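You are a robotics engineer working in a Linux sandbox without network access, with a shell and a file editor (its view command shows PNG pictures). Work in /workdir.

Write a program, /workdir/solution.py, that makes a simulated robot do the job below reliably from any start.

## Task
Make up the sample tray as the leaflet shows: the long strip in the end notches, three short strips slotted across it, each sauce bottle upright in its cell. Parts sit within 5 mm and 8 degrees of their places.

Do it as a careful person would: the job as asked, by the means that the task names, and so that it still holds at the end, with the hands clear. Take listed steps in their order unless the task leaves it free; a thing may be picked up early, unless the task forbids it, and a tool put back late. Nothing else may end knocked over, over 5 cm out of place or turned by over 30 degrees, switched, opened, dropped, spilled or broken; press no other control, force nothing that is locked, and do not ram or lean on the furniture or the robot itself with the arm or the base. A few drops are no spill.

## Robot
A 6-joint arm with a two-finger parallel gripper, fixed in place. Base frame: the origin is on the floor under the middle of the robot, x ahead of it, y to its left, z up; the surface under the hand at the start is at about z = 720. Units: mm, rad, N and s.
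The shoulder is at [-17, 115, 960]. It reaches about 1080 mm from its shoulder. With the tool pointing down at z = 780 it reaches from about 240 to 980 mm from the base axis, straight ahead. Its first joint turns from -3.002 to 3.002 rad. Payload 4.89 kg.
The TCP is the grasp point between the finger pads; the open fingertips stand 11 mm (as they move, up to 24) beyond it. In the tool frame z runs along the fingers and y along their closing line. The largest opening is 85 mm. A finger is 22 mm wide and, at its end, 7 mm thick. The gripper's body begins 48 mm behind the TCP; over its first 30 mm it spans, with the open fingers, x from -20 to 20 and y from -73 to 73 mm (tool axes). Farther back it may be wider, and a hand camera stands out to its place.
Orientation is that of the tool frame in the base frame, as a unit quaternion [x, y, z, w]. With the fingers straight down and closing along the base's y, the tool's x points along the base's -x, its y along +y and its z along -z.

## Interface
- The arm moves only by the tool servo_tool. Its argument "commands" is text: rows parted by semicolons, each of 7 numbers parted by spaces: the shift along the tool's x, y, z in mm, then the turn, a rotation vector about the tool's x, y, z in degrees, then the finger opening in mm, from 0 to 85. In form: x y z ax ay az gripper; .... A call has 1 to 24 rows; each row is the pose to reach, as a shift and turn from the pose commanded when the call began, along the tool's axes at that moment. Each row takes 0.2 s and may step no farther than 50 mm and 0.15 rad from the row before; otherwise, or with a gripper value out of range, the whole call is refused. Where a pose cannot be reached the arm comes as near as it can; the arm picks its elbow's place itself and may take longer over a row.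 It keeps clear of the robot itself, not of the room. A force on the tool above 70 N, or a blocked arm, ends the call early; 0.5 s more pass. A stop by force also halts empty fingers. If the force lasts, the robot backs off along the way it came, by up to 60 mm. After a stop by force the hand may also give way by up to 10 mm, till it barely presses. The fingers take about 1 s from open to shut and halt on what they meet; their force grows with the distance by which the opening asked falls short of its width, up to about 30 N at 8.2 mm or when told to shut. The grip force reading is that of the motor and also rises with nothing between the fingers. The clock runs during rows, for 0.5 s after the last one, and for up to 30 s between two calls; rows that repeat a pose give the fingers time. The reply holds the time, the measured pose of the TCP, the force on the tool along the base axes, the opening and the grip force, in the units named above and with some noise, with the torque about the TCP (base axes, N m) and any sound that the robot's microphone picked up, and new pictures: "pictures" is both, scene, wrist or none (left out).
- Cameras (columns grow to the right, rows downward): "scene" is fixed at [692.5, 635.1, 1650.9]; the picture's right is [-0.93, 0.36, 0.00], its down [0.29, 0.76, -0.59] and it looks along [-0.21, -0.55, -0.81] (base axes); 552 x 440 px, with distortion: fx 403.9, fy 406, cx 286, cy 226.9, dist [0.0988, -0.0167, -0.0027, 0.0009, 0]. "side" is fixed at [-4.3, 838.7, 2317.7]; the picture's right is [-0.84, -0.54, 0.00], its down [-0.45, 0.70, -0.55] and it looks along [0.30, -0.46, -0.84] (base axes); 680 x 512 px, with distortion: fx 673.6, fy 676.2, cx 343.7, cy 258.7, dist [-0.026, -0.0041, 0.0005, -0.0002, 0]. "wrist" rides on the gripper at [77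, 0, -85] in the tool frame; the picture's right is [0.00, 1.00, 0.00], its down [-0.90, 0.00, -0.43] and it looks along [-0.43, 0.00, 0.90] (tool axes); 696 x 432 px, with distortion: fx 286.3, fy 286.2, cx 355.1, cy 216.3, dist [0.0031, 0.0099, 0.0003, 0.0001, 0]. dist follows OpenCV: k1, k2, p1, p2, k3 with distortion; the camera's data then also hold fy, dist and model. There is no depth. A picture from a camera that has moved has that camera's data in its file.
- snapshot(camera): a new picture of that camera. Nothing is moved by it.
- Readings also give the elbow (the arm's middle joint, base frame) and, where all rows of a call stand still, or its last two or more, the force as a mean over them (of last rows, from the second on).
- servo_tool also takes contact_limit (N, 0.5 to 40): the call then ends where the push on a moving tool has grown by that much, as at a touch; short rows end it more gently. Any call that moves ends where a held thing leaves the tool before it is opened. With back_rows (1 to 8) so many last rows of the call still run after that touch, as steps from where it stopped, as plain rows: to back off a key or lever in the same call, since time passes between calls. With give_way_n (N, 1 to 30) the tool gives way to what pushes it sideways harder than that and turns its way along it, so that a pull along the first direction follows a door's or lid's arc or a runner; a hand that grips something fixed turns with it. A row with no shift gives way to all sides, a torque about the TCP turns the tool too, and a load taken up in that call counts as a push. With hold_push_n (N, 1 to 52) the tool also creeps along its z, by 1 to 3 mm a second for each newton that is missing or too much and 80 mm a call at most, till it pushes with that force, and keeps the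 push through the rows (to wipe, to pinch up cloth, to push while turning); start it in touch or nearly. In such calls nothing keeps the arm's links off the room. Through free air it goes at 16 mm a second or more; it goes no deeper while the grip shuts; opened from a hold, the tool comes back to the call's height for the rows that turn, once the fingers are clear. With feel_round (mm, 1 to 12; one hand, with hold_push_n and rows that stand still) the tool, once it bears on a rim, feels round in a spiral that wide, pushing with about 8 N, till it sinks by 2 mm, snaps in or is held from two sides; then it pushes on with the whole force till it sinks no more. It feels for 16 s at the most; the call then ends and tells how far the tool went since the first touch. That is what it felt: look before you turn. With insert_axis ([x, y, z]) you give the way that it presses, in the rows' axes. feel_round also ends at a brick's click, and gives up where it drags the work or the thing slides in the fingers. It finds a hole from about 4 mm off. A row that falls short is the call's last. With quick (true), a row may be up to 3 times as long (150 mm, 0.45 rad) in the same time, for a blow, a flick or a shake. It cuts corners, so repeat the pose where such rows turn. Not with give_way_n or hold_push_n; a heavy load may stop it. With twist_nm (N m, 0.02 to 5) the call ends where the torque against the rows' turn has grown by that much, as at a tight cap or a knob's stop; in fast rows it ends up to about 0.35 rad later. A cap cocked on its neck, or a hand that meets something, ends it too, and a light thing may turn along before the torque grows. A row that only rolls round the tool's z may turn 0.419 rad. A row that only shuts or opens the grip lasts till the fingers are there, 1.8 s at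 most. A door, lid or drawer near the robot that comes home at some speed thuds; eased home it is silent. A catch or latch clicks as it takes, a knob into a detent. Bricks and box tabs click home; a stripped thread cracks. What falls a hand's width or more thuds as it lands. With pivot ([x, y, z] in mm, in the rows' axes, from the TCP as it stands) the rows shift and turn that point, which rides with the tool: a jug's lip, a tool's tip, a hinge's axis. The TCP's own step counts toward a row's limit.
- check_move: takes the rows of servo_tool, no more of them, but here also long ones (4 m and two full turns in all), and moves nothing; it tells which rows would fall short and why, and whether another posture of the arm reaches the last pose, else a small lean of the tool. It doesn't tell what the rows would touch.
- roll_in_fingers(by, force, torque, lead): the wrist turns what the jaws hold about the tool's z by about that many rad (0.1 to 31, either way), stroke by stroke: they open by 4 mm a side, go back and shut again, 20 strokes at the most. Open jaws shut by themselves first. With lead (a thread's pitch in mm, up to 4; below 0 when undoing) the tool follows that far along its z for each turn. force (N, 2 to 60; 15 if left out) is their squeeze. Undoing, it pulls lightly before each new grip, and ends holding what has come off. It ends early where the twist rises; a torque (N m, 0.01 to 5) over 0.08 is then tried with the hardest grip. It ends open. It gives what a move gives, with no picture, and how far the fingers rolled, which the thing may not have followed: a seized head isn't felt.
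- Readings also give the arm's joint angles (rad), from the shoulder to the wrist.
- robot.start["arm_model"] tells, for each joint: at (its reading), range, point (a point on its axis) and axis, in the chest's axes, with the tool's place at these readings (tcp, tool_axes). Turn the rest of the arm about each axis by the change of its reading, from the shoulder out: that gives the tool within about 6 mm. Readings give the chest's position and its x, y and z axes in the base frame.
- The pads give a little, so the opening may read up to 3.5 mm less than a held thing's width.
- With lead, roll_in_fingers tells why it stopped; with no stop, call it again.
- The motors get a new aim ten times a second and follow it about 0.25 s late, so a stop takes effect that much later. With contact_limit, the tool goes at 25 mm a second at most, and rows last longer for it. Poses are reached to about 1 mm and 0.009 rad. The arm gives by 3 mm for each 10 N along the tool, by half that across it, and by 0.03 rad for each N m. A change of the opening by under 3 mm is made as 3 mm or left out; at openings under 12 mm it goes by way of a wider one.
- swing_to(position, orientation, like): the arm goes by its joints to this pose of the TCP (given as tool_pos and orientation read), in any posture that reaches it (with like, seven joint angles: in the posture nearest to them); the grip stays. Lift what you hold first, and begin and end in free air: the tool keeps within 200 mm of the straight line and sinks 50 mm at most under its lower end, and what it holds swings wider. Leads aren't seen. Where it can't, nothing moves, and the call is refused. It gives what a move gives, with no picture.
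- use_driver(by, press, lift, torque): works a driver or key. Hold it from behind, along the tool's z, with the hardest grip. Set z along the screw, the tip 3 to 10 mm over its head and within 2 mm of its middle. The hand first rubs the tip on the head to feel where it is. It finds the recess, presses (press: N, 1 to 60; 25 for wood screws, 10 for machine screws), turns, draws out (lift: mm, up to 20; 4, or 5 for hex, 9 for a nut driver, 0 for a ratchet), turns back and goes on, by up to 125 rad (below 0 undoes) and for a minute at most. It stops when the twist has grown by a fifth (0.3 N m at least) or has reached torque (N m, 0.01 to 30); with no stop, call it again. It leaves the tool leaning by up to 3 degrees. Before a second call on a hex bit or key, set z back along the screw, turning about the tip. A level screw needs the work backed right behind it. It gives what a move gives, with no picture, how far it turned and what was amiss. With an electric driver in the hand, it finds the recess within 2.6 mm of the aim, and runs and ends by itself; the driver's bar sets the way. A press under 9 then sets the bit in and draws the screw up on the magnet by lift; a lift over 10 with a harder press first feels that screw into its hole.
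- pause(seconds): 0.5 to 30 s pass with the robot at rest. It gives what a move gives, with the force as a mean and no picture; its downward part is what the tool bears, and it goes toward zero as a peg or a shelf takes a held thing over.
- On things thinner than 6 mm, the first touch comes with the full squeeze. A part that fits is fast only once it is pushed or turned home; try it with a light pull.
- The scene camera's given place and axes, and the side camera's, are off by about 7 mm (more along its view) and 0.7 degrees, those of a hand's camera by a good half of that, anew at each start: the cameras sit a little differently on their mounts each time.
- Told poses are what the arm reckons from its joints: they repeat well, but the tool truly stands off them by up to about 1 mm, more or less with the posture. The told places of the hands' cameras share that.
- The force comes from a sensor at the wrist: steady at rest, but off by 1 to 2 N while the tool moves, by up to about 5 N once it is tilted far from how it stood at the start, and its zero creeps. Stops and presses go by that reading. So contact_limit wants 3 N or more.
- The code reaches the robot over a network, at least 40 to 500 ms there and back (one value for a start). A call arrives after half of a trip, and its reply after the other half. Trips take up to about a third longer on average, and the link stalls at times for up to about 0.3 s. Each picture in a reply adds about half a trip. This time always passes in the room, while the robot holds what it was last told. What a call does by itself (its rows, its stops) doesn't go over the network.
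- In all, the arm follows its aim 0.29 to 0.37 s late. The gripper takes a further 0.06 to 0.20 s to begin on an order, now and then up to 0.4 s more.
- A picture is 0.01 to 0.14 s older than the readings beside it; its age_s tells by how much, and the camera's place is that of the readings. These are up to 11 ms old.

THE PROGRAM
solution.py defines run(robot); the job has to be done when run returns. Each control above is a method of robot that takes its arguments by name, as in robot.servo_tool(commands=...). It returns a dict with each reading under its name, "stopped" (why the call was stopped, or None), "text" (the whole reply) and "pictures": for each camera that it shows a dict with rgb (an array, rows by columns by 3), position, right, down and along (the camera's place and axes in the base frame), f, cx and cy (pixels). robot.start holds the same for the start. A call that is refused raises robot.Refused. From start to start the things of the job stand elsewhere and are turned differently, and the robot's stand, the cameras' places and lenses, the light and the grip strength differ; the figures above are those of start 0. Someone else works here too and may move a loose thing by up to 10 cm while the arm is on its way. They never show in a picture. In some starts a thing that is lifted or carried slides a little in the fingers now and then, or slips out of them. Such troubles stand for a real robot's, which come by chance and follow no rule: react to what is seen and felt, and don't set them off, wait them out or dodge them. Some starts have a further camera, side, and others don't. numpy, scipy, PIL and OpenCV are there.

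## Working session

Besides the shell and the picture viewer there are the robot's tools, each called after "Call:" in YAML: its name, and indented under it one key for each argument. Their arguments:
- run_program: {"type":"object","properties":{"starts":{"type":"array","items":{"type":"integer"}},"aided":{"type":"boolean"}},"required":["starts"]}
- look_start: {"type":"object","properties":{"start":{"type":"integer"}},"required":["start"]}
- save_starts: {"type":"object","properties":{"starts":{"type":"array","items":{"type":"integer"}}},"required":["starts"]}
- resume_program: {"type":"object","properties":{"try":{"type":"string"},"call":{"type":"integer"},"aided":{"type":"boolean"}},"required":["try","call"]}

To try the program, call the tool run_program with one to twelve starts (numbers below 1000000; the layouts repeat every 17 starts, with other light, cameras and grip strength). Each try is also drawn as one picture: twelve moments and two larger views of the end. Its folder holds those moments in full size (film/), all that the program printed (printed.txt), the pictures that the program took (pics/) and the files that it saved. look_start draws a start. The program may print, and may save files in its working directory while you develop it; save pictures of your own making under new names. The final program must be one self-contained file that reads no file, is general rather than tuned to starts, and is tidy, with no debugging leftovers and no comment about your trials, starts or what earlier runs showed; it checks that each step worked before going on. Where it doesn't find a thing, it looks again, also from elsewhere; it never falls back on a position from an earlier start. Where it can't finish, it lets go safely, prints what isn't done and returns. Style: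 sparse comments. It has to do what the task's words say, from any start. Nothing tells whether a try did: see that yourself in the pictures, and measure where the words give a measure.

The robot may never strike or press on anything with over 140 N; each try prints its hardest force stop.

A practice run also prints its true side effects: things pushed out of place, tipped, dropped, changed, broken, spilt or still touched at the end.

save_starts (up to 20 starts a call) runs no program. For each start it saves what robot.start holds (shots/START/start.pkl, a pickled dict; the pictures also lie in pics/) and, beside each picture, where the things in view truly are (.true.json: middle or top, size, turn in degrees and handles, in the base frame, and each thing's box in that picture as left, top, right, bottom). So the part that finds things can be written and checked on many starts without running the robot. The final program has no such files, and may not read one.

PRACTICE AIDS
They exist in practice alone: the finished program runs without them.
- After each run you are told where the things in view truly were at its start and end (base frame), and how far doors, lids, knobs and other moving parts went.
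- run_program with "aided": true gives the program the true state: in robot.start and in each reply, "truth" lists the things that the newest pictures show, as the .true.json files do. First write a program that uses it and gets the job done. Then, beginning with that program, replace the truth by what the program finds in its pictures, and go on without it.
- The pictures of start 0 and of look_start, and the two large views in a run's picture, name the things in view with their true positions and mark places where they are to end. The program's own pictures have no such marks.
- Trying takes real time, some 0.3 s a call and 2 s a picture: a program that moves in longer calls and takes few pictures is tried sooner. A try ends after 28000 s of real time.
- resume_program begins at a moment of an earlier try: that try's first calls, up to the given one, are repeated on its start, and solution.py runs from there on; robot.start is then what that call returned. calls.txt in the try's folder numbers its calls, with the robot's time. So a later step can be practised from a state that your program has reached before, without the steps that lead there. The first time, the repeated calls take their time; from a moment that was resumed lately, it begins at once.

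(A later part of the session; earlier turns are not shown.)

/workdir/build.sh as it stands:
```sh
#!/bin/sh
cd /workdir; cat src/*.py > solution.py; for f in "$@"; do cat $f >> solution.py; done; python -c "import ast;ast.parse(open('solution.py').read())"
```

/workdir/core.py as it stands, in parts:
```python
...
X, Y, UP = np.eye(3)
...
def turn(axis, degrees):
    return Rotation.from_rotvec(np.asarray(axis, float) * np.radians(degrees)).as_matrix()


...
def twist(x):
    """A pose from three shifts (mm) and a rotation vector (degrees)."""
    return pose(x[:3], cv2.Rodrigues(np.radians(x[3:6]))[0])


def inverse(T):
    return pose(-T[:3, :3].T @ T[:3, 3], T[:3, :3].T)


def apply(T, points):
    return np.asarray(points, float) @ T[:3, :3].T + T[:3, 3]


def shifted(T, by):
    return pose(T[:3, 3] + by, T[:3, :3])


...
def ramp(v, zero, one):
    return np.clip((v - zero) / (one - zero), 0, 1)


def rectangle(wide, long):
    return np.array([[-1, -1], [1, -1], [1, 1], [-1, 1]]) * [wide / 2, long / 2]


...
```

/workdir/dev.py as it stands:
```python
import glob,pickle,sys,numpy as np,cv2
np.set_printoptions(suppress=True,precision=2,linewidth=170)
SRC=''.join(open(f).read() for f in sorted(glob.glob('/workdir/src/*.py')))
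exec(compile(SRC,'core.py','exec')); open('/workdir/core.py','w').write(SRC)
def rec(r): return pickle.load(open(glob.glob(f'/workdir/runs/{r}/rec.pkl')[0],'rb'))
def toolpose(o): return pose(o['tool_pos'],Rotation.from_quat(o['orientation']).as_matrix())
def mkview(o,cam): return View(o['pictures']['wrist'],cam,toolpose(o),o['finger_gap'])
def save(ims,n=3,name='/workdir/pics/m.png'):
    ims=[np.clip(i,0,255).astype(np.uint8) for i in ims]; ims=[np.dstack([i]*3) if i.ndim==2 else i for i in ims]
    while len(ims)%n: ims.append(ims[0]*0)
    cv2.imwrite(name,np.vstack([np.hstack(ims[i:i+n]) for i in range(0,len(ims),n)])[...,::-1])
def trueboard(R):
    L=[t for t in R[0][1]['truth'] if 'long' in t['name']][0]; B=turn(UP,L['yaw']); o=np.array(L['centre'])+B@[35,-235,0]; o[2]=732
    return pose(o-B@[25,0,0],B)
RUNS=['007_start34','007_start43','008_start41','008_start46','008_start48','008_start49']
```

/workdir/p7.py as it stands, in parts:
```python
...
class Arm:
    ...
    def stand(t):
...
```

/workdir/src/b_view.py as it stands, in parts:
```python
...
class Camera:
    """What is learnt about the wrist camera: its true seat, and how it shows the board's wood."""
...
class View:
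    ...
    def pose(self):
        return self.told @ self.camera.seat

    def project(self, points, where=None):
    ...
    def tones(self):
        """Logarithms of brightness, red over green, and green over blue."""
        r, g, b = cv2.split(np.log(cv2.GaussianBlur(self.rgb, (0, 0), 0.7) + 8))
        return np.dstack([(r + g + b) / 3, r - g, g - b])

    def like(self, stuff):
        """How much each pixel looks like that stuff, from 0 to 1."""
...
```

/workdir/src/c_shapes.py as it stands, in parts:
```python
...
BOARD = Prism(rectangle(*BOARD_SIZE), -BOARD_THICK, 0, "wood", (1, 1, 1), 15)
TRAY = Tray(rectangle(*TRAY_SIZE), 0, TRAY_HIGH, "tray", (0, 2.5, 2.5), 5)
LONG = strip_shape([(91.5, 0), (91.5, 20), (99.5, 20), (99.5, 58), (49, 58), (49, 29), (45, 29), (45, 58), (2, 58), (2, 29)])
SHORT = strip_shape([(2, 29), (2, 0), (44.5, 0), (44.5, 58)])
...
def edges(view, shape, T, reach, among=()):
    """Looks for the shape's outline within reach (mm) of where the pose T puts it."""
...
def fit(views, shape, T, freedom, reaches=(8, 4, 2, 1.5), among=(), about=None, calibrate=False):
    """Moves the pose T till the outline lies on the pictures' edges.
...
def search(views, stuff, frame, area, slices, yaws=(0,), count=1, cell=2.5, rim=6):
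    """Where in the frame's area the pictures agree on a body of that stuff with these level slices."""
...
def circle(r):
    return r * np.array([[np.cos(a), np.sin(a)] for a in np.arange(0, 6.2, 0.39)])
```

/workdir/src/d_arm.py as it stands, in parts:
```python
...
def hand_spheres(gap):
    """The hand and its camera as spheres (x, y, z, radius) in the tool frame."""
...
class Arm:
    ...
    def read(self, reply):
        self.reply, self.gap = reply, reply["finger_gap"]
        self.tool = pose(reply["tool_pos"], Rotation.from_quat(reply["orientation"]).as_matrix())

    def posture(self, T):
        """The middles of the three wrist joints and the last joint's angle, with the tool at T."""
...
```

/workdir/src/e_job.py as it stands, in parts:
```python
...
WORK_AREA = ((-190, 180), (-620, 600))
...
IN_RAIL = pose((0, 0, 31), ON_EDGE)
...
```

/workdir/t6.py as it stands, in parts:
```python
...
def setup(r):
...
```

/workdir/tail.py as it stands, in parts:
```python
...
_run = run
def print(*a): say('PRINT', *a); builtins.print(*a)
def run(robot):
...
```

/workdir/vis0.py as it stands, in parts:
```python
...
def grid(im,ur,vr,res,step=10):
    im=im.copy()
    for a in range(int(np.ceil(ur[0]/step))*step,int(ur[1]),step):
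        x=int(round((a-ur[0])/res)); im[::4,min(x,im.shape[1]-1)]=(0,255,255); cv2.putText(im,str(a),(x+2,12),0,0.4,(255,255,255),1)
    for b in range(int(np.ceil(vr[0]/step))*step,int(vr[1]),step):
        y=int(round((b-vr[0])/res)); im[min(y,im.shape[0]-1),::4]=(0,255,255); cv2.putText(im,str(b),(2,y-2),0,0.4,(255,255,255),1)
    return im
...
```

```bash
cd /workdir && cat >> dev.py <<'E'
def load(r):
    D=pickle.load(open(glob.glob(f'/workdir/runs/{r}/rec.pkl')[0],'rb'))
    for tag,k,o in D['rec']:
        for p in o['pictures'].values(): p['rgb']=cv2.imdecode(p['rgb'],1)
    cam=Camera(); cam.seat=D['seat']; cam.wood=D['wood']; D['cam']=cam
    D['V']={i:mkview(o,cam) for i,(t,k,o) in enumerate(D['rec']) if 'wrist' in o['pictures']}
    return D
def draw(v,shape,T,reach=2,im=None,among=()):
    im=v.rgb.copy() if im is None else im
    p,n,o,px,s=edges(v,shape,T,reach,among)
    if len(p):
        for q,k,oo,pp in zip(v.project(p),s,o,px):
            cv2.circle(im,tuple(np.round(q).astype(int).tolist()),1,(0,255,255) if k>.5 and abs(oo)<pp+.4 else (255,0,255),-1)
    return im
E
python - <<'E'
from dev import *
D=load('009_start1'); V=D['V']; print(list(V)[:14],D['wood'],D['seat'][:3,3],Rotation.from_matrix(D['seat'][:3,:3]).as_rotvec(degrees=True))
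save([V[1].rgb,V[1].like('card')*255,V[2].rgb,V[2].like('card')*255],2)
E
```

```text
[0, 1, 2, 3, 4, 5, 6, 7, 8, 9, 10, 11, 12, 13] [5.14 0.14 0.25] [ 1.29 -4.6  -4.6 ] [ 0.41  0.35 -0.21]
```

View /workdir/pics/m.png

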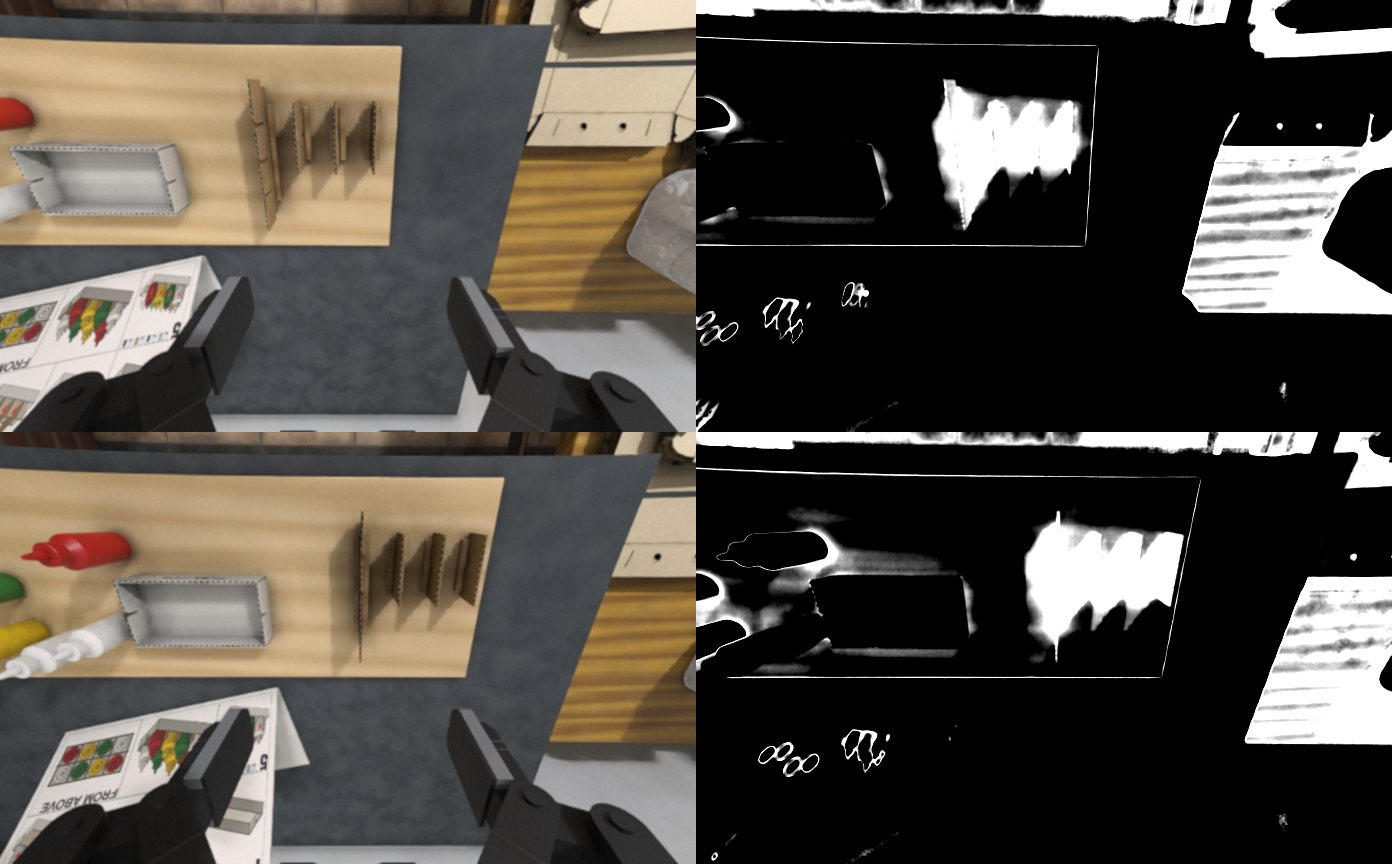

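```bash
cd /workdir && cat > t11.py <<'E'
from dev import *
import t6
def sets():
    for r in ('009_start1','009_start2'):
        D=load(r); B=trueboard([(0,D['rec'][0][2])]); B[2,3]=D['tray'][2,3]
        yield r,[D['V'][i] for i in range(1,6)],B
    for r in RUNS:
        R,B,cam,G,sv,board,T,info=t6.setup(r); yield r,sv,B
def crisp(v):
    l=np.ascontiguousarray(v.tones[...,0]); e=np.hypot(cv2.Sobel(l,-1,1,0),cv2.Sobel(l,-1,0,1))/8
    return cv2.GaussianBlur(e,(0,0),1.2)
ims=[]
for r,sv,B in sets():
    for v in sv: v.likeness['flutes']=(ramp(crisp(v),0.015,0.06)*cv2.dilate(v.like('card'),np.ones((3,3)))).astype(np.float32)
    print(r)
    for sh,n in((LONG,1),(SHORT,3)):
        for T,sc in search(sv,'flutes',B,((-150,150),(-420,420)),[(59,rectangle(sh.length,4))],count=n+4,cell=2,rim=8):
            T,s=fit(sv,sh,T@IN_RAIL,(20,20,0,0,0,3)); print('  %.2f %.2f'%(sc,s),(inverse(B)@T)[:2,3].round().astype(int),end='')
        print()
    ims.append(sv[0].like('flutes')[40:300,150:550]*255)
save(ims,4)
E
python t11.py
```

```text
009_start1
  0.59 0.53 [-11 235]  0.50 0.24 [-33 235]  0.48 0.28 [ 15 235]  0.40 0.29 [ 40 235]  0.39 0.24 [-61 235]
  0.81 0.65 [-41 384]  0.65 0.57 [-41 334]  0.64 0.44 [ 44 234]  0.57 0.51 [-40 286]  0.56 0.27 [-29 385]  0.56 0.27 [ 19 235]  0.53 0.22 [-75 385]
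009_start2
  0.68 0.60 [-10 236]  0.57 0.29 [-39 235]  0.57 0.36 [ 13 235]  0.48 0.32 [-65 235]  0.47 0.37 [ 40 235]
  0.81 0.71 [-40 384]  0.71 0.45 [ 46 235]  0.65 0.42 [-65 235]  0.64 0.61 [-40 334]  0.63 0.33 [ 20 234]  0.62 0.35 [-36 236]  0.59 0.50 [-40 285]
007_start34
  0.78 0.66 [-11 234]  0.65 0.35 [-34 234]  0.63 0.34 [ 14 234]  0.53 0.35 [ 44 234]  0.53 0.35 [-65 234]
  0.86 0.74 [-41 384]  0.82 0.53 [ 44 234]  0.72 0.46 [-66 235]  0.71 0.35 [ 19 234]  0.69 0.63 [-41 283]  0.65 0.60 [-41 333]  0.64 0.41 [-11 234]
007_start43
  0.75 0.72 [-11 234]  0.63 0.38 [-32 235]  0.62 0.39 [ 15 235]  0.53 0.41 [ 40 234]  0.51 0.40 [-58 235]
  0.85 0.80 [-41 384]  0.81 0.54 [ 44 234]  0.72 0.42 [ 19 234]  0.69 0.57 [-41 283]  0.67 0.57 [-41 333]  0.66 0.49 [-66 235]  0.63 0.46 [-11 235]
008_start41
  0.69 0.64 [ -9 234]  0.59 0.33 [-28 234]  0.56 0.35 [ 18 234]  0.48 0.34 [ 45 234]  0.47 0.30 [-60 234]
  0.85 0.73 [-39 385]  0.74 0.52 [ 46 234]  0.68 0.38 [ 21 234]  0.63 0.60 [-39 286]  0.61 0.47 [-64 235]  0.60 0.50 [-39 334]  0.58 0.28 [-13 384]
008_start46
  0.70 0.62 [-10 234]  0.60 0.30 [-35 234]  0.57 0.32 [ 14 234]  0.49 0.33 [-64 234]  0.48 0.32 [ 41 234]
  0.88 0.75 [-39 384]  0.71 0.49 [ 46 234]  0.69 0.49 [-40 285]  0.69 0.57 [-39 334]  0.67 0.33 [ 19 233]  0.66 0.46 [-65 235]  0.61 0.39 [-10 234]
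008_start48
  0.64 0.55 [ -9 234]  0.53 0.24 [-33 234]  0.51 0.25 [ 15 235]  0.42 0.25 [ 45 234]  0.42 0.27 [-64 234]
  0.84 0.67 [-39 384]  0.69 0.46 [ 46 234]  0.68 0.47 [-39 286]  0.61 0.27 [ 21 235]  0.60 0.42 [-39 335]  0.57 0.39 [-64 235]  0.57 0.21 [-13 384]
008_start49
  0.73 0.62 [-10 234]  0.62 0.28 [-36 234]  0.60 0.32 [ 15 234]  0.51 0.33 [ 41 234]  0.50 0.30 [-64 234]
  0.84 0.72 [-40 384]  0.78 0.50 [ 46 234]  0.69 0.33 [ 20 234]  0.67 0.44 [-65 235]  0.66 0.55 [-40 282]  0.62 0.35 [-10 235]  0.61 0.52 [-39 335]
```

View /workdir/pics/m.png

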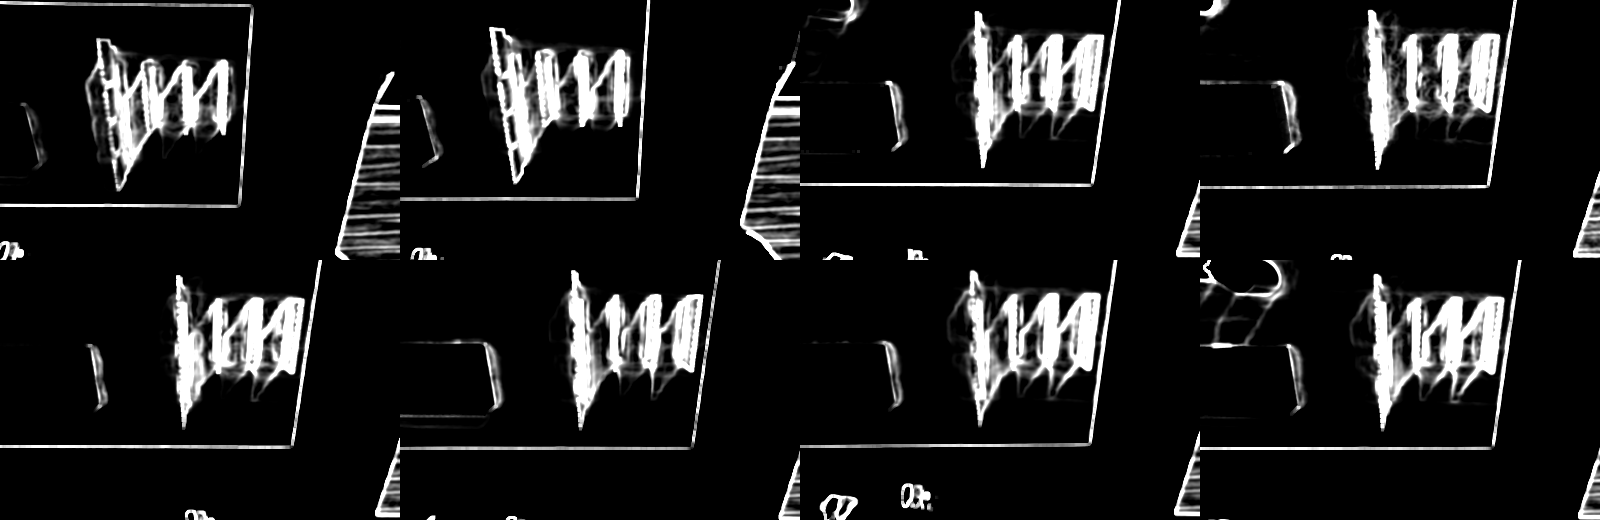

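```bash
cd /workdir && cat > ed.py <<'E'
def sub(f,a,b,n=1):
    f='/workdir/src/'+[x for x in __import__('os').listdir('/workdir/src') if x.startswith(f)][0]
    s=open(f).read(); assert a in s,(f,a); open(f,'w').write(s.replace(a,b,n))
E
python - <<'E'
from ed import sub
sub('b','''                "tray": lambda''','''                "cut": lambda: ramp(steepness(light), 0.015, 0.06) * cv2.dilate(self.like("card"), None),
                "tray": lambda''')
sub('b','''class Camera:''','''def steepness(image):
    return cv2.GaussianBlur(np.hypot(cv2.Sobel(image, -1, 1, 0), cv2.Sobel(image, -1, 0, 1)) / 8, (0, 0), 1.2)


class Camera:''')
sub('c',"count=1, cell=2.5, rim=6):","count=1, cell=2.5, rim=6, spacing=(22, 22)):")
sub('c',"best[np.linalg.norm(grid - grid[j, i], axis=2) < 25] = 0","best[(abs((grid - grid[j, i]) @ turn(UP, yaw))[..., :2] < spacing).all(2)] = 0")
sub('c',"        results.append((frame @ pose((xs[i], ys[j], 0), turn(UP, yaws[scores[:, j, i].argmax()])), best[j, i]))","        yaw = yaws[scores[:, j, i].argmax()]\n        results.append((frame @ pose((xs[i], ys[j], 0), turn(UP, yaw)), best[j, i]))")
sub('e','''                for T, score in search(views, "card", self.board, WORK_AREA, [(54, rectangle(shape.length, 4))], count=10, cell=2):''',
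'''                top_edge = [(59, rectangle(shape.length, 4))]
                for T, score in search(views, "cut", self.board, BOARD_AREA, top_edge, count=8, cell=2, rim=8, spacing=(60, 20)):''')
sub('e',"WORK_AREA = ((-190, 180), (-620, 600))","BOARD_AREA, WORK_AREA = ((-150, 150), (-420, 420)), ((-190, 180), (-600, 600))")
sub('e','''        """The room between the arm's wrist and the table's end, where a wall may stand."""
        return 600 - 62 + apply(inverse(self.board), self.arm.posture(T)[0])[:, 1].min()''','''        """The room that wrist and hand leave to the table's end, where a wall may stand."""
        hand = hand_spheres(60)
        spheres = np.vstack([np.c_[self.arm.posture(T)[0], [72] * 3], np.c_[apply(T, hand[:, :3]), hand[:, 3]]])
        return 610 + (apply(inverse(self.board), spheres[:, :3])[:, 1] - spheres[:, 3]).min()''')
sub('e',"fit(views, BOARD, self.board, (30, 30, 2, 0, 0, 5), (25, 10, 5, 3))","fit(views, BOARD, self.board, (30, 30, 0, 0, 0, 5), (25, 10, 5, 3))")
sub('e',"self.tray, (30, 30, 2, 0, 0, 10), (10, 6, 3, 2, 1.5), calibrate=True)","self.tray, (30, 30, 0, 0, 0, 10), (10, 6, 3, 2, 1.5), calibrate=True)")
sub('e','''        self.tray = tray
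        self.board, _ = fit(views, BOARD, shifted(self.board, (tray[2, 3] - self.board[2, 3]) * UP), (30, 30, 0, 0, 0, 5), (6, 3, 2))''','''        self.board, _ = fit(views, BOARD, tray @ inverse(self.tray) @ self.board, (30, 30, 0, 0, 0, 5), (12, 6, 3, 2))
        self.tray = tray''')
E
cat > t12.py <<'E'
from dev import *
for r in ('009_start1','009_start2'):
    D=load(r); B=trueboard([(0,D['rec'][0][2])]); sv=[D['V'][i] for i in range(1,6)]; cal=[D['V'][i] for i in range(6,12)]
    for zf in (0,2):
        D['cam'].seat=np.eye(4)
        b,s0=fit(sv,BOARD,B@twist([8,-12,0,0,0,1.2]),(30,30,0,0,0,5),(25,10,5,3))
        T0,s1=fit(sv,TRAY,b@pose((25,0,0)),(30,30,0,0,0,10),(10,5,3,2))
        T,s2=fit(cal+sv,TRAY,T0,(30,30,zf,0,0,10),(10,6,3,2,1.5),calibrate=True)
        b2,s3=fit(sv,BOARD,T@inverse(T0)@b,(30,30,0,0,0,5),(12,6,3,2))
        print(r,zf,*[(inverse(B)@x)[:3,3] for x in (b,T0,T,b2)],np.array([s0,s1,s2,s3]),D['cam'].seat[:3,3])
E
python t12.py
```

```text
009_start1 0 [ 7.99 -3.28 -0.  ] [32.45 -2.63 -0.  ] [24.5   0.31 -0.  ] [-0.88  0.38 -0.  ] [0.77 0.76 0.92 0.93] [ 1.26 -3.19 -6.03]
009_start1 2 [ 7.99 -3.28 -0.  ] [32.45 -2.63 -0.  ] [24.52  0.22 -1.73] [-0.82  0.27 -1.73] [0.77 0.76 0.92 0.93] [ 1.29 -4.55 -4.64]
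009_start2 0 [-3.78 -0.65 -0.  ] [21.02  0.7  -0.  ] [24.96 -0.5  -0.  ] [-0.44 -0.47 -0.  ] [0.8  0.79 0.94 0.86] [-4.19  3.21 -2.69]
009_start2 2 [-3.78 -0.65 -0.  ] [21.02  0.7  -0.  ] [24.96 -0.44 -1.57] [-0.39 -0.42 -1.57] [0.8  0.79 0.94 0.86] [-4.22  1.97 -1.4 ]
```

```bash
cd /workdir && sed -i "s/^def print(\*a): say('PRINT', \*a); builtins.print(\*a)/def print(*a):\n    say('PRINT', *a); CTX['n'] = CTX.get('n', 0) + 1\n    if CTX['n'] < 6 or 'again' not in a[0]: builtins.print(a[0][:90])/" tail.py && ./build.sh tail.py
```

```text
(no output)
```

Call:
run_program:
  starts: [1,2]
  aided: true

```text
start 1: the program ran to its end; ended at 507 s after 253 calls; force stops 0; side effects: none; picture: runs/010_start1/film.png
truly, at the start (base frame, mm): long divider strip middle [615.0, 417.0, 763.0], turned 0.0 degrees; short divider strip middle [585.0, 467.0, 763.0], turned 0.0 degrees; short divider strip middle [585.0, 517.0, 763.0], turned 0.0 degrees; short divider strip middle [585.0, 567.0, 763.0], turned 0.0 degrees; red sauce bottle middle [563.0, 76.0, 794.0], turned 105.0 degrees; yellow sauce bottle middle [501.0, -109.0, 794.0], turned -95.0 degrees; green sauce bottle middle [548.0, -201.0, 794.0], turned 146.0 degrees; white sauce bottle middle [703.0, -19.0, 794.0], turned 24.0 degrees; red sauce bottle middle [637.0, -235.0, 794.0], turned 37.0 degrees; yellow sauce bottle middle [690.0, -88.0, 794.0], turned -90.0 degrees; green sauce bottle middle [620.0, -94.0, 794.0], turned -84.0 degrees; white sauce bottle middle [679.0, 51.0, 794.0], turned 176.0 degrees; bottle work board middle [625.0, 182.0, 733.0], turned -90.0 degrees; white sample tray middle [650.0, 182.0, 753.0], turned -90.0 degrees
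truly, at the end (base frame, mm): long divider strip middle [651.0, 182.0, 765.0], turned 90.0 degrees; short divider strip middle [651.0, 135.0, 765.0], turned 0.0 degrees; short divider strip middle [651.0, 182.0, 765.0], turned 0.0 degrees; short divider strip middle [651.0, 229.0, 765.0], turned 0.0 degrees; red sauce bottle middle [674.0, 253.0, 798.0], turned 105.0 degrees; yellow sauce bottle middle [627.0, 159.0, 798.0], turned -96.0 degrees; green sauce bottle middle [627.0, 206.0, 798.0], turned 145.0 degrees; white sauce bottle middle [627.0, 254.0, 798.0], turned 22.0 degrees; red sauce bottle middle [628.0, 111.0, 798.0], turned 38.0 degrees; yellow sauce bottle middle [674.0, 205.0, 798.0], turned -90.0 degrees; green sauce bottle middle [674.0, 159.0, 798.0], turned -83.0 degrees; white sauce bottle middle [675.0, 111.0, 798.0], turned 175.0 degrees; white sample tray middle [651.0, 182.0, 753.0], turned -90.0 degrees; bottle work board middle [625.0, 182.0, 733.0], turned -90.0 degrees; sample tray leaflet middle [943.0, 89.0, 853.0], turned -76.0 degrees; rubber ball middle [710.0, -168.0, 754.0], turned -90.0 degrees
truly, parts that move: lid left corner tab turns from 85 (shut) to 0 (open) degrees: -0 at the start, -0 to -0 on the way, -0 at the end; lid left corner tab turns from 85 (shut) to 0 (open) degrees: -0 at the start, -0 to -0 on the way, -0 at the end
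The tray is made up.

start 2: the program ran to its end; ended at 1764 s after 848 calls; force stops 0; side effects: none; picture: runs/010_start2/film.png
truly, at the start (base frame, mm): long divider strip middle [665.0, 317.0, 763.0], turned 0.0 degrees; short divider strip middle [635.0, 367.0, 763.0], turned 0.0 degrees; short divider strip middle [635.0, 417.0, 763.0], turned 0.0 degrees; short divider strip middle [635.0, 467.0, 763.0], turned 0.0 degrees; red sauce bottle middle [597.0, -65.0, 794.0], turned -179.0 degrees; yellow sauce bottle middle [537.0, -156.0, 794.0], turned 0.0 degrees; green sauce bottle middle [595.0, -325.0, 794.0], turned 166.0 degrees; white sauce bottle middle [528.0, -6.0, 794.0], turned 2.0 degrees; red sauce bottle middle [677.0, -292.0, 794.0], turned -143.0 degrees; yellow sauce bottle middle [741.0, -96.0, 794.0], turned 80.0 degrees; green sauce bottle middle [655.0, -188.0, 794.0], turned -90.0 degrees; white sauce bottle middle [578.0, 141.0, 794.0], turned 16.0 degrees; bottle work board middle [675.0, 82.0, 733.0], turned -90.0 degrees; white sample tray middle [700.0, 82.0, 753.0], turned -90.0 degrees
truly, at the end (base frame, mm): long divider strip middle [713.0, 81.0, 765.0], turned -88.0 degrees; short divider strip middle [715.0, 34.0, 765.0], turned 2.0 degrees; short divider strip middle [713.0, 81.0, 765.0], turned 1.0 degrees; short divider strip middle [711.0, 127.0, 765.0], turned 2.0 degrees; red sauce bottle middle [733.0, 153.0, 798.0], turned -176.0 degrees; yellow sauce bottle middle [691.0, 58.0, 798.0], turned 2.0 degrees; green sauce bottle middle [689.0, 104.0, 798.0], turned 168.0 degrees; white sauce bottle middle [687.0, 151.0, 798.0], turned 4.0 degrees; red sauce bottle middle [692.0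, 11.0, 798.0], turned -135.0 degrees; yellow sauce bottle middle [735.0, 106.0, 798.0], turned 79.0 degrees; green sauce bottle middle [737.0, 59.0, 798.0], turned -88.0 degrees; white sauce bottle middle [739.0, 11.0, 798.0], turned 18.0 degrees; white sample tray middle [713.0, 80.0, 753.0], turned -88.0 degrees; bottle work board middle [675.0, 82.0, 733.0], turned -90.0 degrees; sample tray leaflet middle [1029.0, 17.0, 853.0], turned -72.0 degrees; rubber ball middle [760.0, -268.0, 754.0], turned -90.0 degrees
truly, parts that move: lid left corner tab turns from 85 (shut) to 0 (open) degrees: -0 at the start, -0 to -0 on the way, -0 at the end; lid left corner tab turns from 85 (shut) to 0 (open) degrees: -0 at the start, -0 to -0 on the way, -0 at the end; lid left corner tab turns from 85 (shut) to 0 (open) degrees: -0.1 at the start, -0.1 to -0.1 on the way, -0.1 at the end; lid left corner tab turns from 85 (shut) to 0 (open) degrees: -0.1 at the start, -0.1 to -0.1 on the way, -0.1 at the end
Trying again: the short strip is not in its place
Trying again: the short strip is not in its place
Trying again: the short strip is not in its place
Trying again: the short strip is not in its place
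Trying again: the short strip is not in its place
The tray is made up.
```

```bash
cd /workdir; sed -e 's/top \[ *0 *0 *100\]//; s/tilt 0$//; s/stopped in row/row/' runs/010_start1/log.txt | cut -c1-150 | sed -n '14,200p' | grep -v ' take \| confirm \| insert ' | head -90
```

```text
 12  part short strip [-39.8 383.7  31. ]  s=0.66 err [-1. -1. -0.] 
 12  part white bottle [  54.2 -131.    62. ]  s=0.66 err [-0.6  0.4 -0. ] 
 12  part short strip [-39.6 334.   31. ]  s=0.57 err [-0.7 -0.7 -0. ] 
 12  part short strip [-39.3 286.1  31. ]  s=0.53 err [-0.4  1.4 -0. ] 
 12  others [[85.0, -350.0, 0.0]]
 14 inspected long strip [ -9.2 234.9  31. ]  s=0.65 err [-0.3  0.2 -0. ] 
 22  tray 1 [25.2  0.1 -0. ] yaw -0.02 d 0.2 s=1.00 err [-0.7  0.4 -0. ] 
 24  stop row 19: the force on the tool changed by as much as was ask tcp [26.  -0.2 59.5] F [0.3, 0.1, 0.6] gap 2.9
 29  tray 2 [25.4 -0.  -0. ] yaw -0.03 d 0.2 s=0.97 err [-0.5  0.3 -0. ] 
 29  measured long strip [24.9 -0.1 32.5] top [ -2   0 100] s=0.81 err [-1.   0.2 -0.5] tilt 0 off [-0.5 -0.1 -0.5]
 31 inspected short strip [-39.  284.5  31. ]  s=0.64 err [-0.1 -0.2 -0. ] 
 39  tray 1 [25.5  0.2 -0. ] yaw -0.02 d 0.2 s=0.98 err [-0.4  0.5 -0. ] 
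 41  stop row 19: the force on the tool changed by as much as was ask tcp [ 45.7 -46.9  59. ] F [-0.2, -0.5, 1.2] gap 2.9
 46  tray 2 [25.2  0.1 -0. ] yaw -0.05 d 0.3 s=0.96 err [-0.7  0.4 -0. ] 
 46  measured short strip [ 25.1 -46.2  32.2] top [ -2   0 100] s=0.83 err [-0.8  1.1 -0.8] tilt 0 off [-0.1  0.7 -0.8]
 49 inspected short strip [-39.  334.7  31. ]  s=0.65 err [-0.1 -0.  -0. ] 
 57  tray 1 [25.6 -0.  -0. ] yaw -0.03 d 0.3 s=0.97 err [-0.3  0.3 -0. ] 
 59  stop row 19: the force on the tool changed by as much as was ask tcp [46.1 -0.1 59.2] F [0.6, 0.1, 1.6] gap 2.9
 64  tray 2 [25.4  0.1 -0. ] yaw -0.01 d 0.2 s=0.96 err [-0.5  0.4 -0. ] 
 64  measured short strip [25.8  0.7 29. ] top [ -2  -3 100] s=0.80 err [-0.1  1.  -4. ] tilt 0 off [ 0.4  0.6 -4. ]
 64  press_home short strip [25.8  0.7 29. ] top [ -2  -3 100] s=0.80 err [-0.1  1.  -4. ] 
 67   stop row 6: the force on the tool changed by as much as was aske tcp [48.  -0.5 85.7] F [-0.1, -0.2, 2.4] gap 0.0
 72   stop row 6: the force on the tool changed by as much as was aske tcp [ 3.5 -0.3 85.5] F [0.1, 0.3, 2.5] gap 0.0
 76  tray 2 [25.6  0.2 -0. ] yaw -0.02 d 0.2 s=0.95 err [-0.3  0.6 -0. ] 
 76  measured short strip [26.2  0.6 28.5] top [ -4  -3 100] s=0.80 err [ 0.3  1.  -4.5] tilt 0 off [ 0.6  0.4 -4.5]
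 76  press_home short strip [26.2  0.6 28.5] top [ -4  -3 100] s=0.80 err [ 0.3  1.  -4.5] 
 79   stop row 6: the force on the tool changed by as much as was aske tcp [47.  -0.4 85.4] F [-0.5, 0.5, 2.3] gap 0.0
 84   stop row 5: the force on the tool changed by as much as was aske tcp [ 3.5 -0.2 85.7] F [0.1, -0.3, 2.0] gap 0.0
 88  tray 2 [26.   0.2 -0. ] yaw -0.02 d 0.4 s=0.95 err [-0.9  0.5 -0. ] 
 88  measured short strip [26.3  0.4 32.4] top [ -1   1 100] s=0.75 err [-0.6  0.7 -0.6] tilt 0 off [ 0.3  0.2 -0.6]
 91 inspected short strip [-39.2 384.1  31. ]  s=0.66 err [-0.3 -0.6 -0. ] 
 99  tray 1 [26.2 -0.  -0. ] yaw -0.05 d 0.3 s=0.97 err [-0.7  0.3 -0. ] 
101  stop row 19: the force on the tool changed by as much as was ask tcp [46.6 47.1 58.8] F [0.4, 0.2, 1.2] gap 2.9
106  tray 2 [26.1  0.2 -0. ] yaw -0.05 d 0.2 s=0.95 err [-0.8  0.6 -0. ] 
106  measured short strip [26.7 48.1 31.7] top [ -1   2 100] s=0.72 err [-0.2  1.5 -1.3] tilt 0 off [ 0.6  0.9 -1.3]
108 inspected red bottle [ -61.4 -106.    62. ]  s=0.87 err [-0.2  0.3 -0. ] 
115  tray 1 [26.1  0.1 -0. ] yaw 0.14 d 0.2 s=0.95 err [-0.8  0.4 -0. ] 
118  stop row 15: the force on the tool changed by as much as was ask tcp [ 49.7  70.7 112.5] F [0.3, 0.0, 0.7] gap 25.2
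124  tray 2 [26.2  0.  -0. ] yaw -0.04 d 0.1 s=0.97 err [-0.7  0.4 -0. ] 
124  measured red bottle [49.5 71.4 66. ]  s=0.90 err [-0.4  0.7 -0. ] tilt 0 off [-0.2  0.9  0. ]
126 inspected yellow bottle [  65.6 -269.9   62. ]  s=0.80 err [-0.1  0.4 -0. ] 
133  tray 1 [26.3 -0.1 -0. ] yaw -0.13 d 0.2 s=0.94 err [-0.6  0.2 -0. ] 
136  stop row 15: the force on the tool changed by as much as was ask tcp [ 51.1  23.  112.4] F [-0.1, -0.5, 0.8] gap 25.9
142  tray 2 [26.1  0.  -0. ] yaw -0.08 d 0.2 s=0.95 err [-0.8  0.4 -0. ] 
142  measured yellow bottle [49.7 23.1 66. ]  s=0.87 err [-0.2  0.4 -0. ] tilt 0 off [ 0.  -0.4  0. ]
144 inspected green bottle [  -4.3 -276.1   62. ]  s=0.60 err [-0.   0.3 -0. ] 
151  tray 1 [26.3 -0.  -0. ] yaw 0.04 d 0.2 s=0.94 err [-0.6  0.3 -0. ] 
154  stop row 15: the force on the tool changed by as much as was ask tcp [ 50.1 -23.9 113.1] F [0.0, -0.1, 0.9] gap 25.6
160  tray 2 [26.2 -0.1 -0. ] yaw -0.06 d 0.1 s=0.95 err [-0.7  0.3 -0. ] 
160  measured green bottle [ 49.5 -23.6  66. ]  s=0.96 err [-0.4 -0.2 -0. ] tilt 0 off [-0.2  0.   0. ]
162 inspected white bottle [  54.7 -131.2   62. ]  s=0.83 err [-0.1  0.1 -0. ] 
169  tray 1 [26.4 -0.3 -0. ] yaw -0.07 d 0.3 s=0.99 err [-0.5  0.  -0. ] 
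172  stop row 15: the force on the tool changed by as much as was ask tcp [ 50.8 -71.3 112.6] F [0.5, -0.2, 1.5] gap 25.9
178  tray 2 [26.1  0.1 -0. ] yaw -0.03 d 0.5 s=0.97 err [-0.8  0.4 -0. ] 
178  measured white bottle [ 50.2 -71.1  66. ]  s=0.77 err [-0.7  0.2 -0. ] tilt 0 off [ 0.6 -0.7  0. ]
180 inspected white bottle [  78.7 -201.1   62. ]  s=0.83 err [-0.1  0.3 -0. ] 
187  tray 1 [26.2  0.1 -0. ] yaw -0.03 d 0.1 s=1.00 err [-0.7  0.5 -0. ] 
190  stop row 15: the force on the tool changed by as much as was ask tcp [  3.2  70.6 113. ] F [0.1, 0.3, 2.0] gap 25.6
196  tray 2 [26.3  0.  -0. ] yaw -0.08 d 0.1 s=0.97 err [-0.6  0.4 -0. ] 
196  measured white bottle [ 2.6 71.9 66. ]  s=0.80 err [-0.3  0.2 -0. ] tilt 0 off [-0.3  1.3  0. ]
198 inspected green bottle [ -76.4 -383.1   62. ]  s=0.65 err [-0.1  0.2 -0. ] 
205  tray 1 [26.5 -0.  -0. ] yaw -0.08 d 0.2 s=0.98 err [-0.4  0.3 -0. ] 
208  stop row 15: the force on the tool changed by as much as was ask tcp [  3.2  23.2 113.1] F [-0.1, -0.2, 1.5] gap 25.9
214  tray 2 [26.4 -0.1 -0. ] yaw -0.14 d 0.1 s=0.97 err [-0.5  0.2 -0. ] 
214  measured green bottle [ 2.8 23.6 66. ]  s=0.90 err [-0.1 -0.1 -0. ] tilt 0 off [-0.2  0.2 -0. ]
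216 inspected yellow bottle [-123.3 -290.9   62. ]  s=0.87 err [-0.1  0.4 -0. ] 
223  tray 1 [26.4 -0.3 -0. ] yaw -0.07 d 0.2 s=1.00 err [-0.5  0.  -0. ] 
226  stop row 15: the force on the tool changed by as much as was ask tcp [  3.3 -23.6 112.6] F [-0.3, -0.2, 1.3] gap 25.9
232  tray 2 [26.5  0.1 -0. ] yaw -0.09 d 0.4 s=0.98 err [-0.4  0.4 -0. ] 
232  measured yellow bottle [  2.9 -23.4  66. ]  s=0.83 err [ 0.1 -0.1 -0. ] tilt 0 off [-0. -0.  0.]
234 inspected red bottle [  12.5 -417.2   62. ]  s=0.89 err [-0.1  0.2 -0. ] 
241  tray 1 [26.3 -0.  -0. ] yaw 0.02 d 0.3 s=0.94 err [-0.6  0.3 -0. ] 
244  stop row 15: the force on the tool changed by as much as was ask tcp [  3.5 -70.7 113. ] F [0.0, -0.6, 1.5] gap 25.6
250  tray 2 [26.4  0.  -0. ] yaw -0.04 d 0.1 s=0.99 err [-0.5  0.4 -0. ] 
250  measured red bottle [  3.2 -70.6  66. ]  s=0.82 err [-0.7  0.7 -0. ] tilt 0 off [ 0.4 -0.2  0. ]
250 review
254  tray 4 [26.3  0.1 -0. ] yaw -0.05 d 0.1 s=0.85 err [-0.6  0.5 -0. ] 
254  measured red bottle [49.7 71.2 66. ]  s=0.92 err [-0.3  0.5 -0. ] tilt 0 off [-0.2  0.6  0. ]
254  measured yellow bottle [49.8 23.  66. ]  s=0.92 err [-0.1  0.4 -0. ] tilt 0 off [-0.  -0.6  0. ]
254  measured green bottle [ 49.6 -23.6  66. ]  s=0.86 err [-0.3 -0.2 -0. ] tilt 0 off [-0.2 -0.2  0. ]
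254  measured white bottle [ 50.5 -71.1  66. ]  s=0.80 err [-0.3  0.2 -0. ] tilt 0 off [ 0.8 -0.7  0. ]
254  measured white bottle [ 2.5 71.8 66. ]  s=0.83 err [-0.4  0.1 -0. ] tilt 0 off [-0.4  1.1  0. ]
254  measured green bottle [ 2.6 23.6 66. ]  s=0.77 err [-0.3 -0.1 -0. ] tilt 0 off [-0.2 -0.1  0. ]
254  measured yellow bottle [  2.8 -23.5  66. ]  s=0.80 err [-0.1 -0.1 -0. ] tilt 0 off [ 0.  -0.1  0. ]
254  measured red bottle [  3.4 -70.9  66. ]  s=0.93 err [-0.4  0.5 -0. ] tilt 0 off [ 0.7 -0.5 -0. ]
254 PRINT The tray is made up.
254 cpu 9 t 507
```

```bash
cd /workdir && sed -e 's/top \[ *0 *0 *100\]//; s/tilt 0$//; s/stopped in row/row/' runs/010_start2/log.txt | grep -v 'part .*bottle\|tray 5' | cut -c1-170 | sed -n '6,62p'
```

```text
 12  others [[85.0, -350.0, 0.0]]
 14 inspected long strip [ -9.7 236.1  31. ]  s=0.63 err [-0.1  0.6  0. ] 
 14 take long strip [ -9.7 236.1  31. ]  s=0.63 err [-0.1  0.6  0. ] tilt 0 
 19 insert long strip
 22  tray 1 [25.4 -0.   0. ] yaw 0.03 d 0.2 s=1.00 err [-0.1 -0.6 -0. ] 
 24  stop row 19: the force on the tool changed by as much as was ask tcp [26.   0.3 59. ] F [0.1, 0.0, 1.1] gap 2.9
 26 confirm long strip
 29  tray 2 [25.6  0.5  0. ] yaw 0.13 d 0.6 s=0.99 err [ 0.1 -0.1 -0. ] 
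 29  measured long strip [25.7 -0.7 33.5] top [  1   0 100] s=0.84 err [ 0.2 -0.3  0.5] tilt 0 off [ 0.1 -1.2  0.5]
 31 inspected short strip [-39.  284.9  31. ]  s=0.66 err [ 0.7 -0.6  0. ] 
 31 take short strip [-39.  284.9  31. ]  s=0.66 err [ 0.7 -0.6  0. ] tilt 0 
 36 insert short strip
 39  tray 1 [25.9  0.4  0. ] yaw 0.05 d 0.4 s=0.99 err [ 0.4 -0.2 -0. ] 
 41  stop row 19: the force on the tool changed by as much as was ask tcp [ 46.1 -46.3  58.8] F [0.1, -0.1, 1.4] gap 2.9
 43 confirm short strip
 46  tray 2 [25.8  2.1  0. ] yaw 0.16 d 1.7 s=0.94 err [ 0.4  1.5 -0. ] 
 46  measured short strip [ 25.8 -45.6  27.3] top [ -2  -2 100] s=0.76 err [ 0.3 -0.2 -5.7] tilt 0 off [-0.2 -0.7 -5.7]
 46  press_home short strip [ 25.8 -45.6  27.3] top [ -2  -2 100] s=0.76 err [ 0.3 -0.2 -5.7] 
 49   stop row 6: the force on the tool changed by as much as was aske tcp [ 47.6 -46.   85.8] F [-0.5, 0.1, 2.0] gap 0.0
 54   stop row 5: the force on the tool changed by as much as was aske tcp [  3.1 -46.5  85.9] F [0.4, 0.5, 1.9] gap 0.0
 58  tray 2 [25.9  1.3  0. ] yaw 0.21 d 0.8 s=0.92 err [-0.6  0.7 -0. ] 
 58  measured short strip [ 25.9 -46.2  28.4] top [ -2  -2 100] s=0.85 err [ 0.3 -0.8 -4.6] tilt 0 off [-0.2 -0.5 -4.6]
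 58  press_home short strip [ 25.9 -46.2  28.4] top [ -2  -2 100] s=0.85 err [ 0.3 -0.8 -4.6] 
 61   stop row 6: the force on the tool changed by as much as was aske tcp [ 47.9 -46.3  85.8] F [-0.2, 0.3, 2.0] gap 0.0
 66   stop row 5: the force on the tool changed by as much as was aske tcp [  3.5 -46.9  85.8] F [0.3, -0.1, 2.4] gap 0.0
 70  tray 2 [26.5  1.1  0. ] yaw 0.32 d 0.7 s=0.95 err [ 0.1  0.4 -0. ] 
 70  measured short strip [ 27.2 -46.1  29.5] top [ -2  -2 100] s=0.83 err [ 0.7 -0.7 -3.5] tilt 0 off [ 0.4 -0.1 -3.5]
 70  press_home short strip [ 27.2 -46.1  29.5] top [ -2  -2 100] s=0.83 err [ 0.7 -0.7 -3.5] 
 73   stop row 6: the force on the tool changed by as much as was aske tcp [ 48.8 -46.6  85.7] F [0.0, 0.1, 2.5] gap 0.0
 78   stop row 6: the force on the tool changed by as much as was aske tcp [  5.1 -46.2  85.9] F [0.1, 0.0, 2.3] gap 0.0
 79 PRINT Trying again: the short strip is not in its place
 81 survey
 89  tray 2 [26.6  0.6 -0. ] yaw 0.21 d 2.1 s=0.97 err [ 0.2 -0.1 -0. ] 
 89  part short strip [-40.2 386.9  31. ]  s=0.67 err [-0.5  1.3  0. ] 
 89  part short strip [-40.1 336.4  31. ]  s=0.60 err [-0.3  0.8  0. ] 
 89  part short strip [ 27.5 -44.6  31. ]  s=0.59 err [ 1.   0.8 -2. ] 
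 89  others [[88.0, -350.0, 0.0]]
 91 inspected short strip [ 25.7 -46.8  31. ]  s=0.67 err [-0.8 -1.4 -2. ] 
 91 take short strip [ 25.7 -46.8  31. ]  s=0.67 err [-0.8 -1.4 -2. ] tilt 0 
 96 insert short strip
 99  tray 1 [26.9  0.5 -0. ] yaw 0.23 d 0.3 s=1.00 err [ 0.4 -0.1 -0. ] 
101  stop row 19: the force on the tool changed by as much as was ask tcp [ 47.1 -46.9  56. ] F [-0.5, 0.3, 1.3] gap 2.9
103 confirm short strip
106  tray 2 [27.1  0.9 -0. ] yaw 0.59 d 0.5 s=0.94 err [-0.3  0.3 -0. ] 
106  measured short strip [ 28.1 -46.9  29.4] top [ -2  -2 100] s=0.85 err [ 0.6 -0.5 -3.6] tilt 0 off [ 0.5 -0.8 -3.6]
106  press_home short strip [ 28.1 -46.9  29.4] top [ -2  -2 100] s=0.85 err [ 0.6 -0.5 -3.6] 
109   stop row 6: the force on the tool changed by as much as was aske tcp [ 50.4 -46.7  85.7] F [-0.7, 0.3, 2.3] gap 0.0
114   stop row 6: the force on the tool changed by as much as was aske tcp [  6.1 -47.1  86. ] F [0.2, 0.5, 2.4] gap 0.0
118  tray 2 [27.5  1.  -0. ] yaw 0.63 d 0.4 s=0.96 err [ 0.   0.4 -0. ] 
118  measured short strip [ 28.  -46.7  29.1] top [ -2  -2 100] s=0.86 err [-0.5 -0.3 -3.9] tilt 0 off [ 0.  -0.7 -3.9]
118  press_home short strip [ 28.  -46.7  29.1] top [ -2  -2 100] s=0.86 err [-0.5 -0.3 -3.9] 
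121   stop row 6: the force on the tool changed by as much as was aske tcp [ 50.2 -46.9  85.6] F [-0.2, 0.7, 2.4] gap 0.0
126   stop row 6: the force on the tool changed by as much as was aske tcp [  5.8 -46.9  85.6] F [0.2, 0.5, 1.7] gap 0.0
130  tray 2 [27.5  0.6 -0. ] yaw 0.67 d 0.4 s=0.97 err [-0. -0. -0.] 
130  measured short strip [ 28.5 -46.9  29.5] top [ -2  -2 100] s=0.87 err [-0.  -0.6 -3.5] tilt 0 off [ 0.5 -0.5 -3.5]
130  press_home short strip [ 28.5 -46.9  29.5] top [ -2  -2 100] s=0.87 err [-0.  -0.6 -3.5] 
133   stop row 6: the force on the tool changed by as much as was aske tcp [ 50.5 -47.   85.8] F [0.1, 0.5, 2.5] gap 0.0
```

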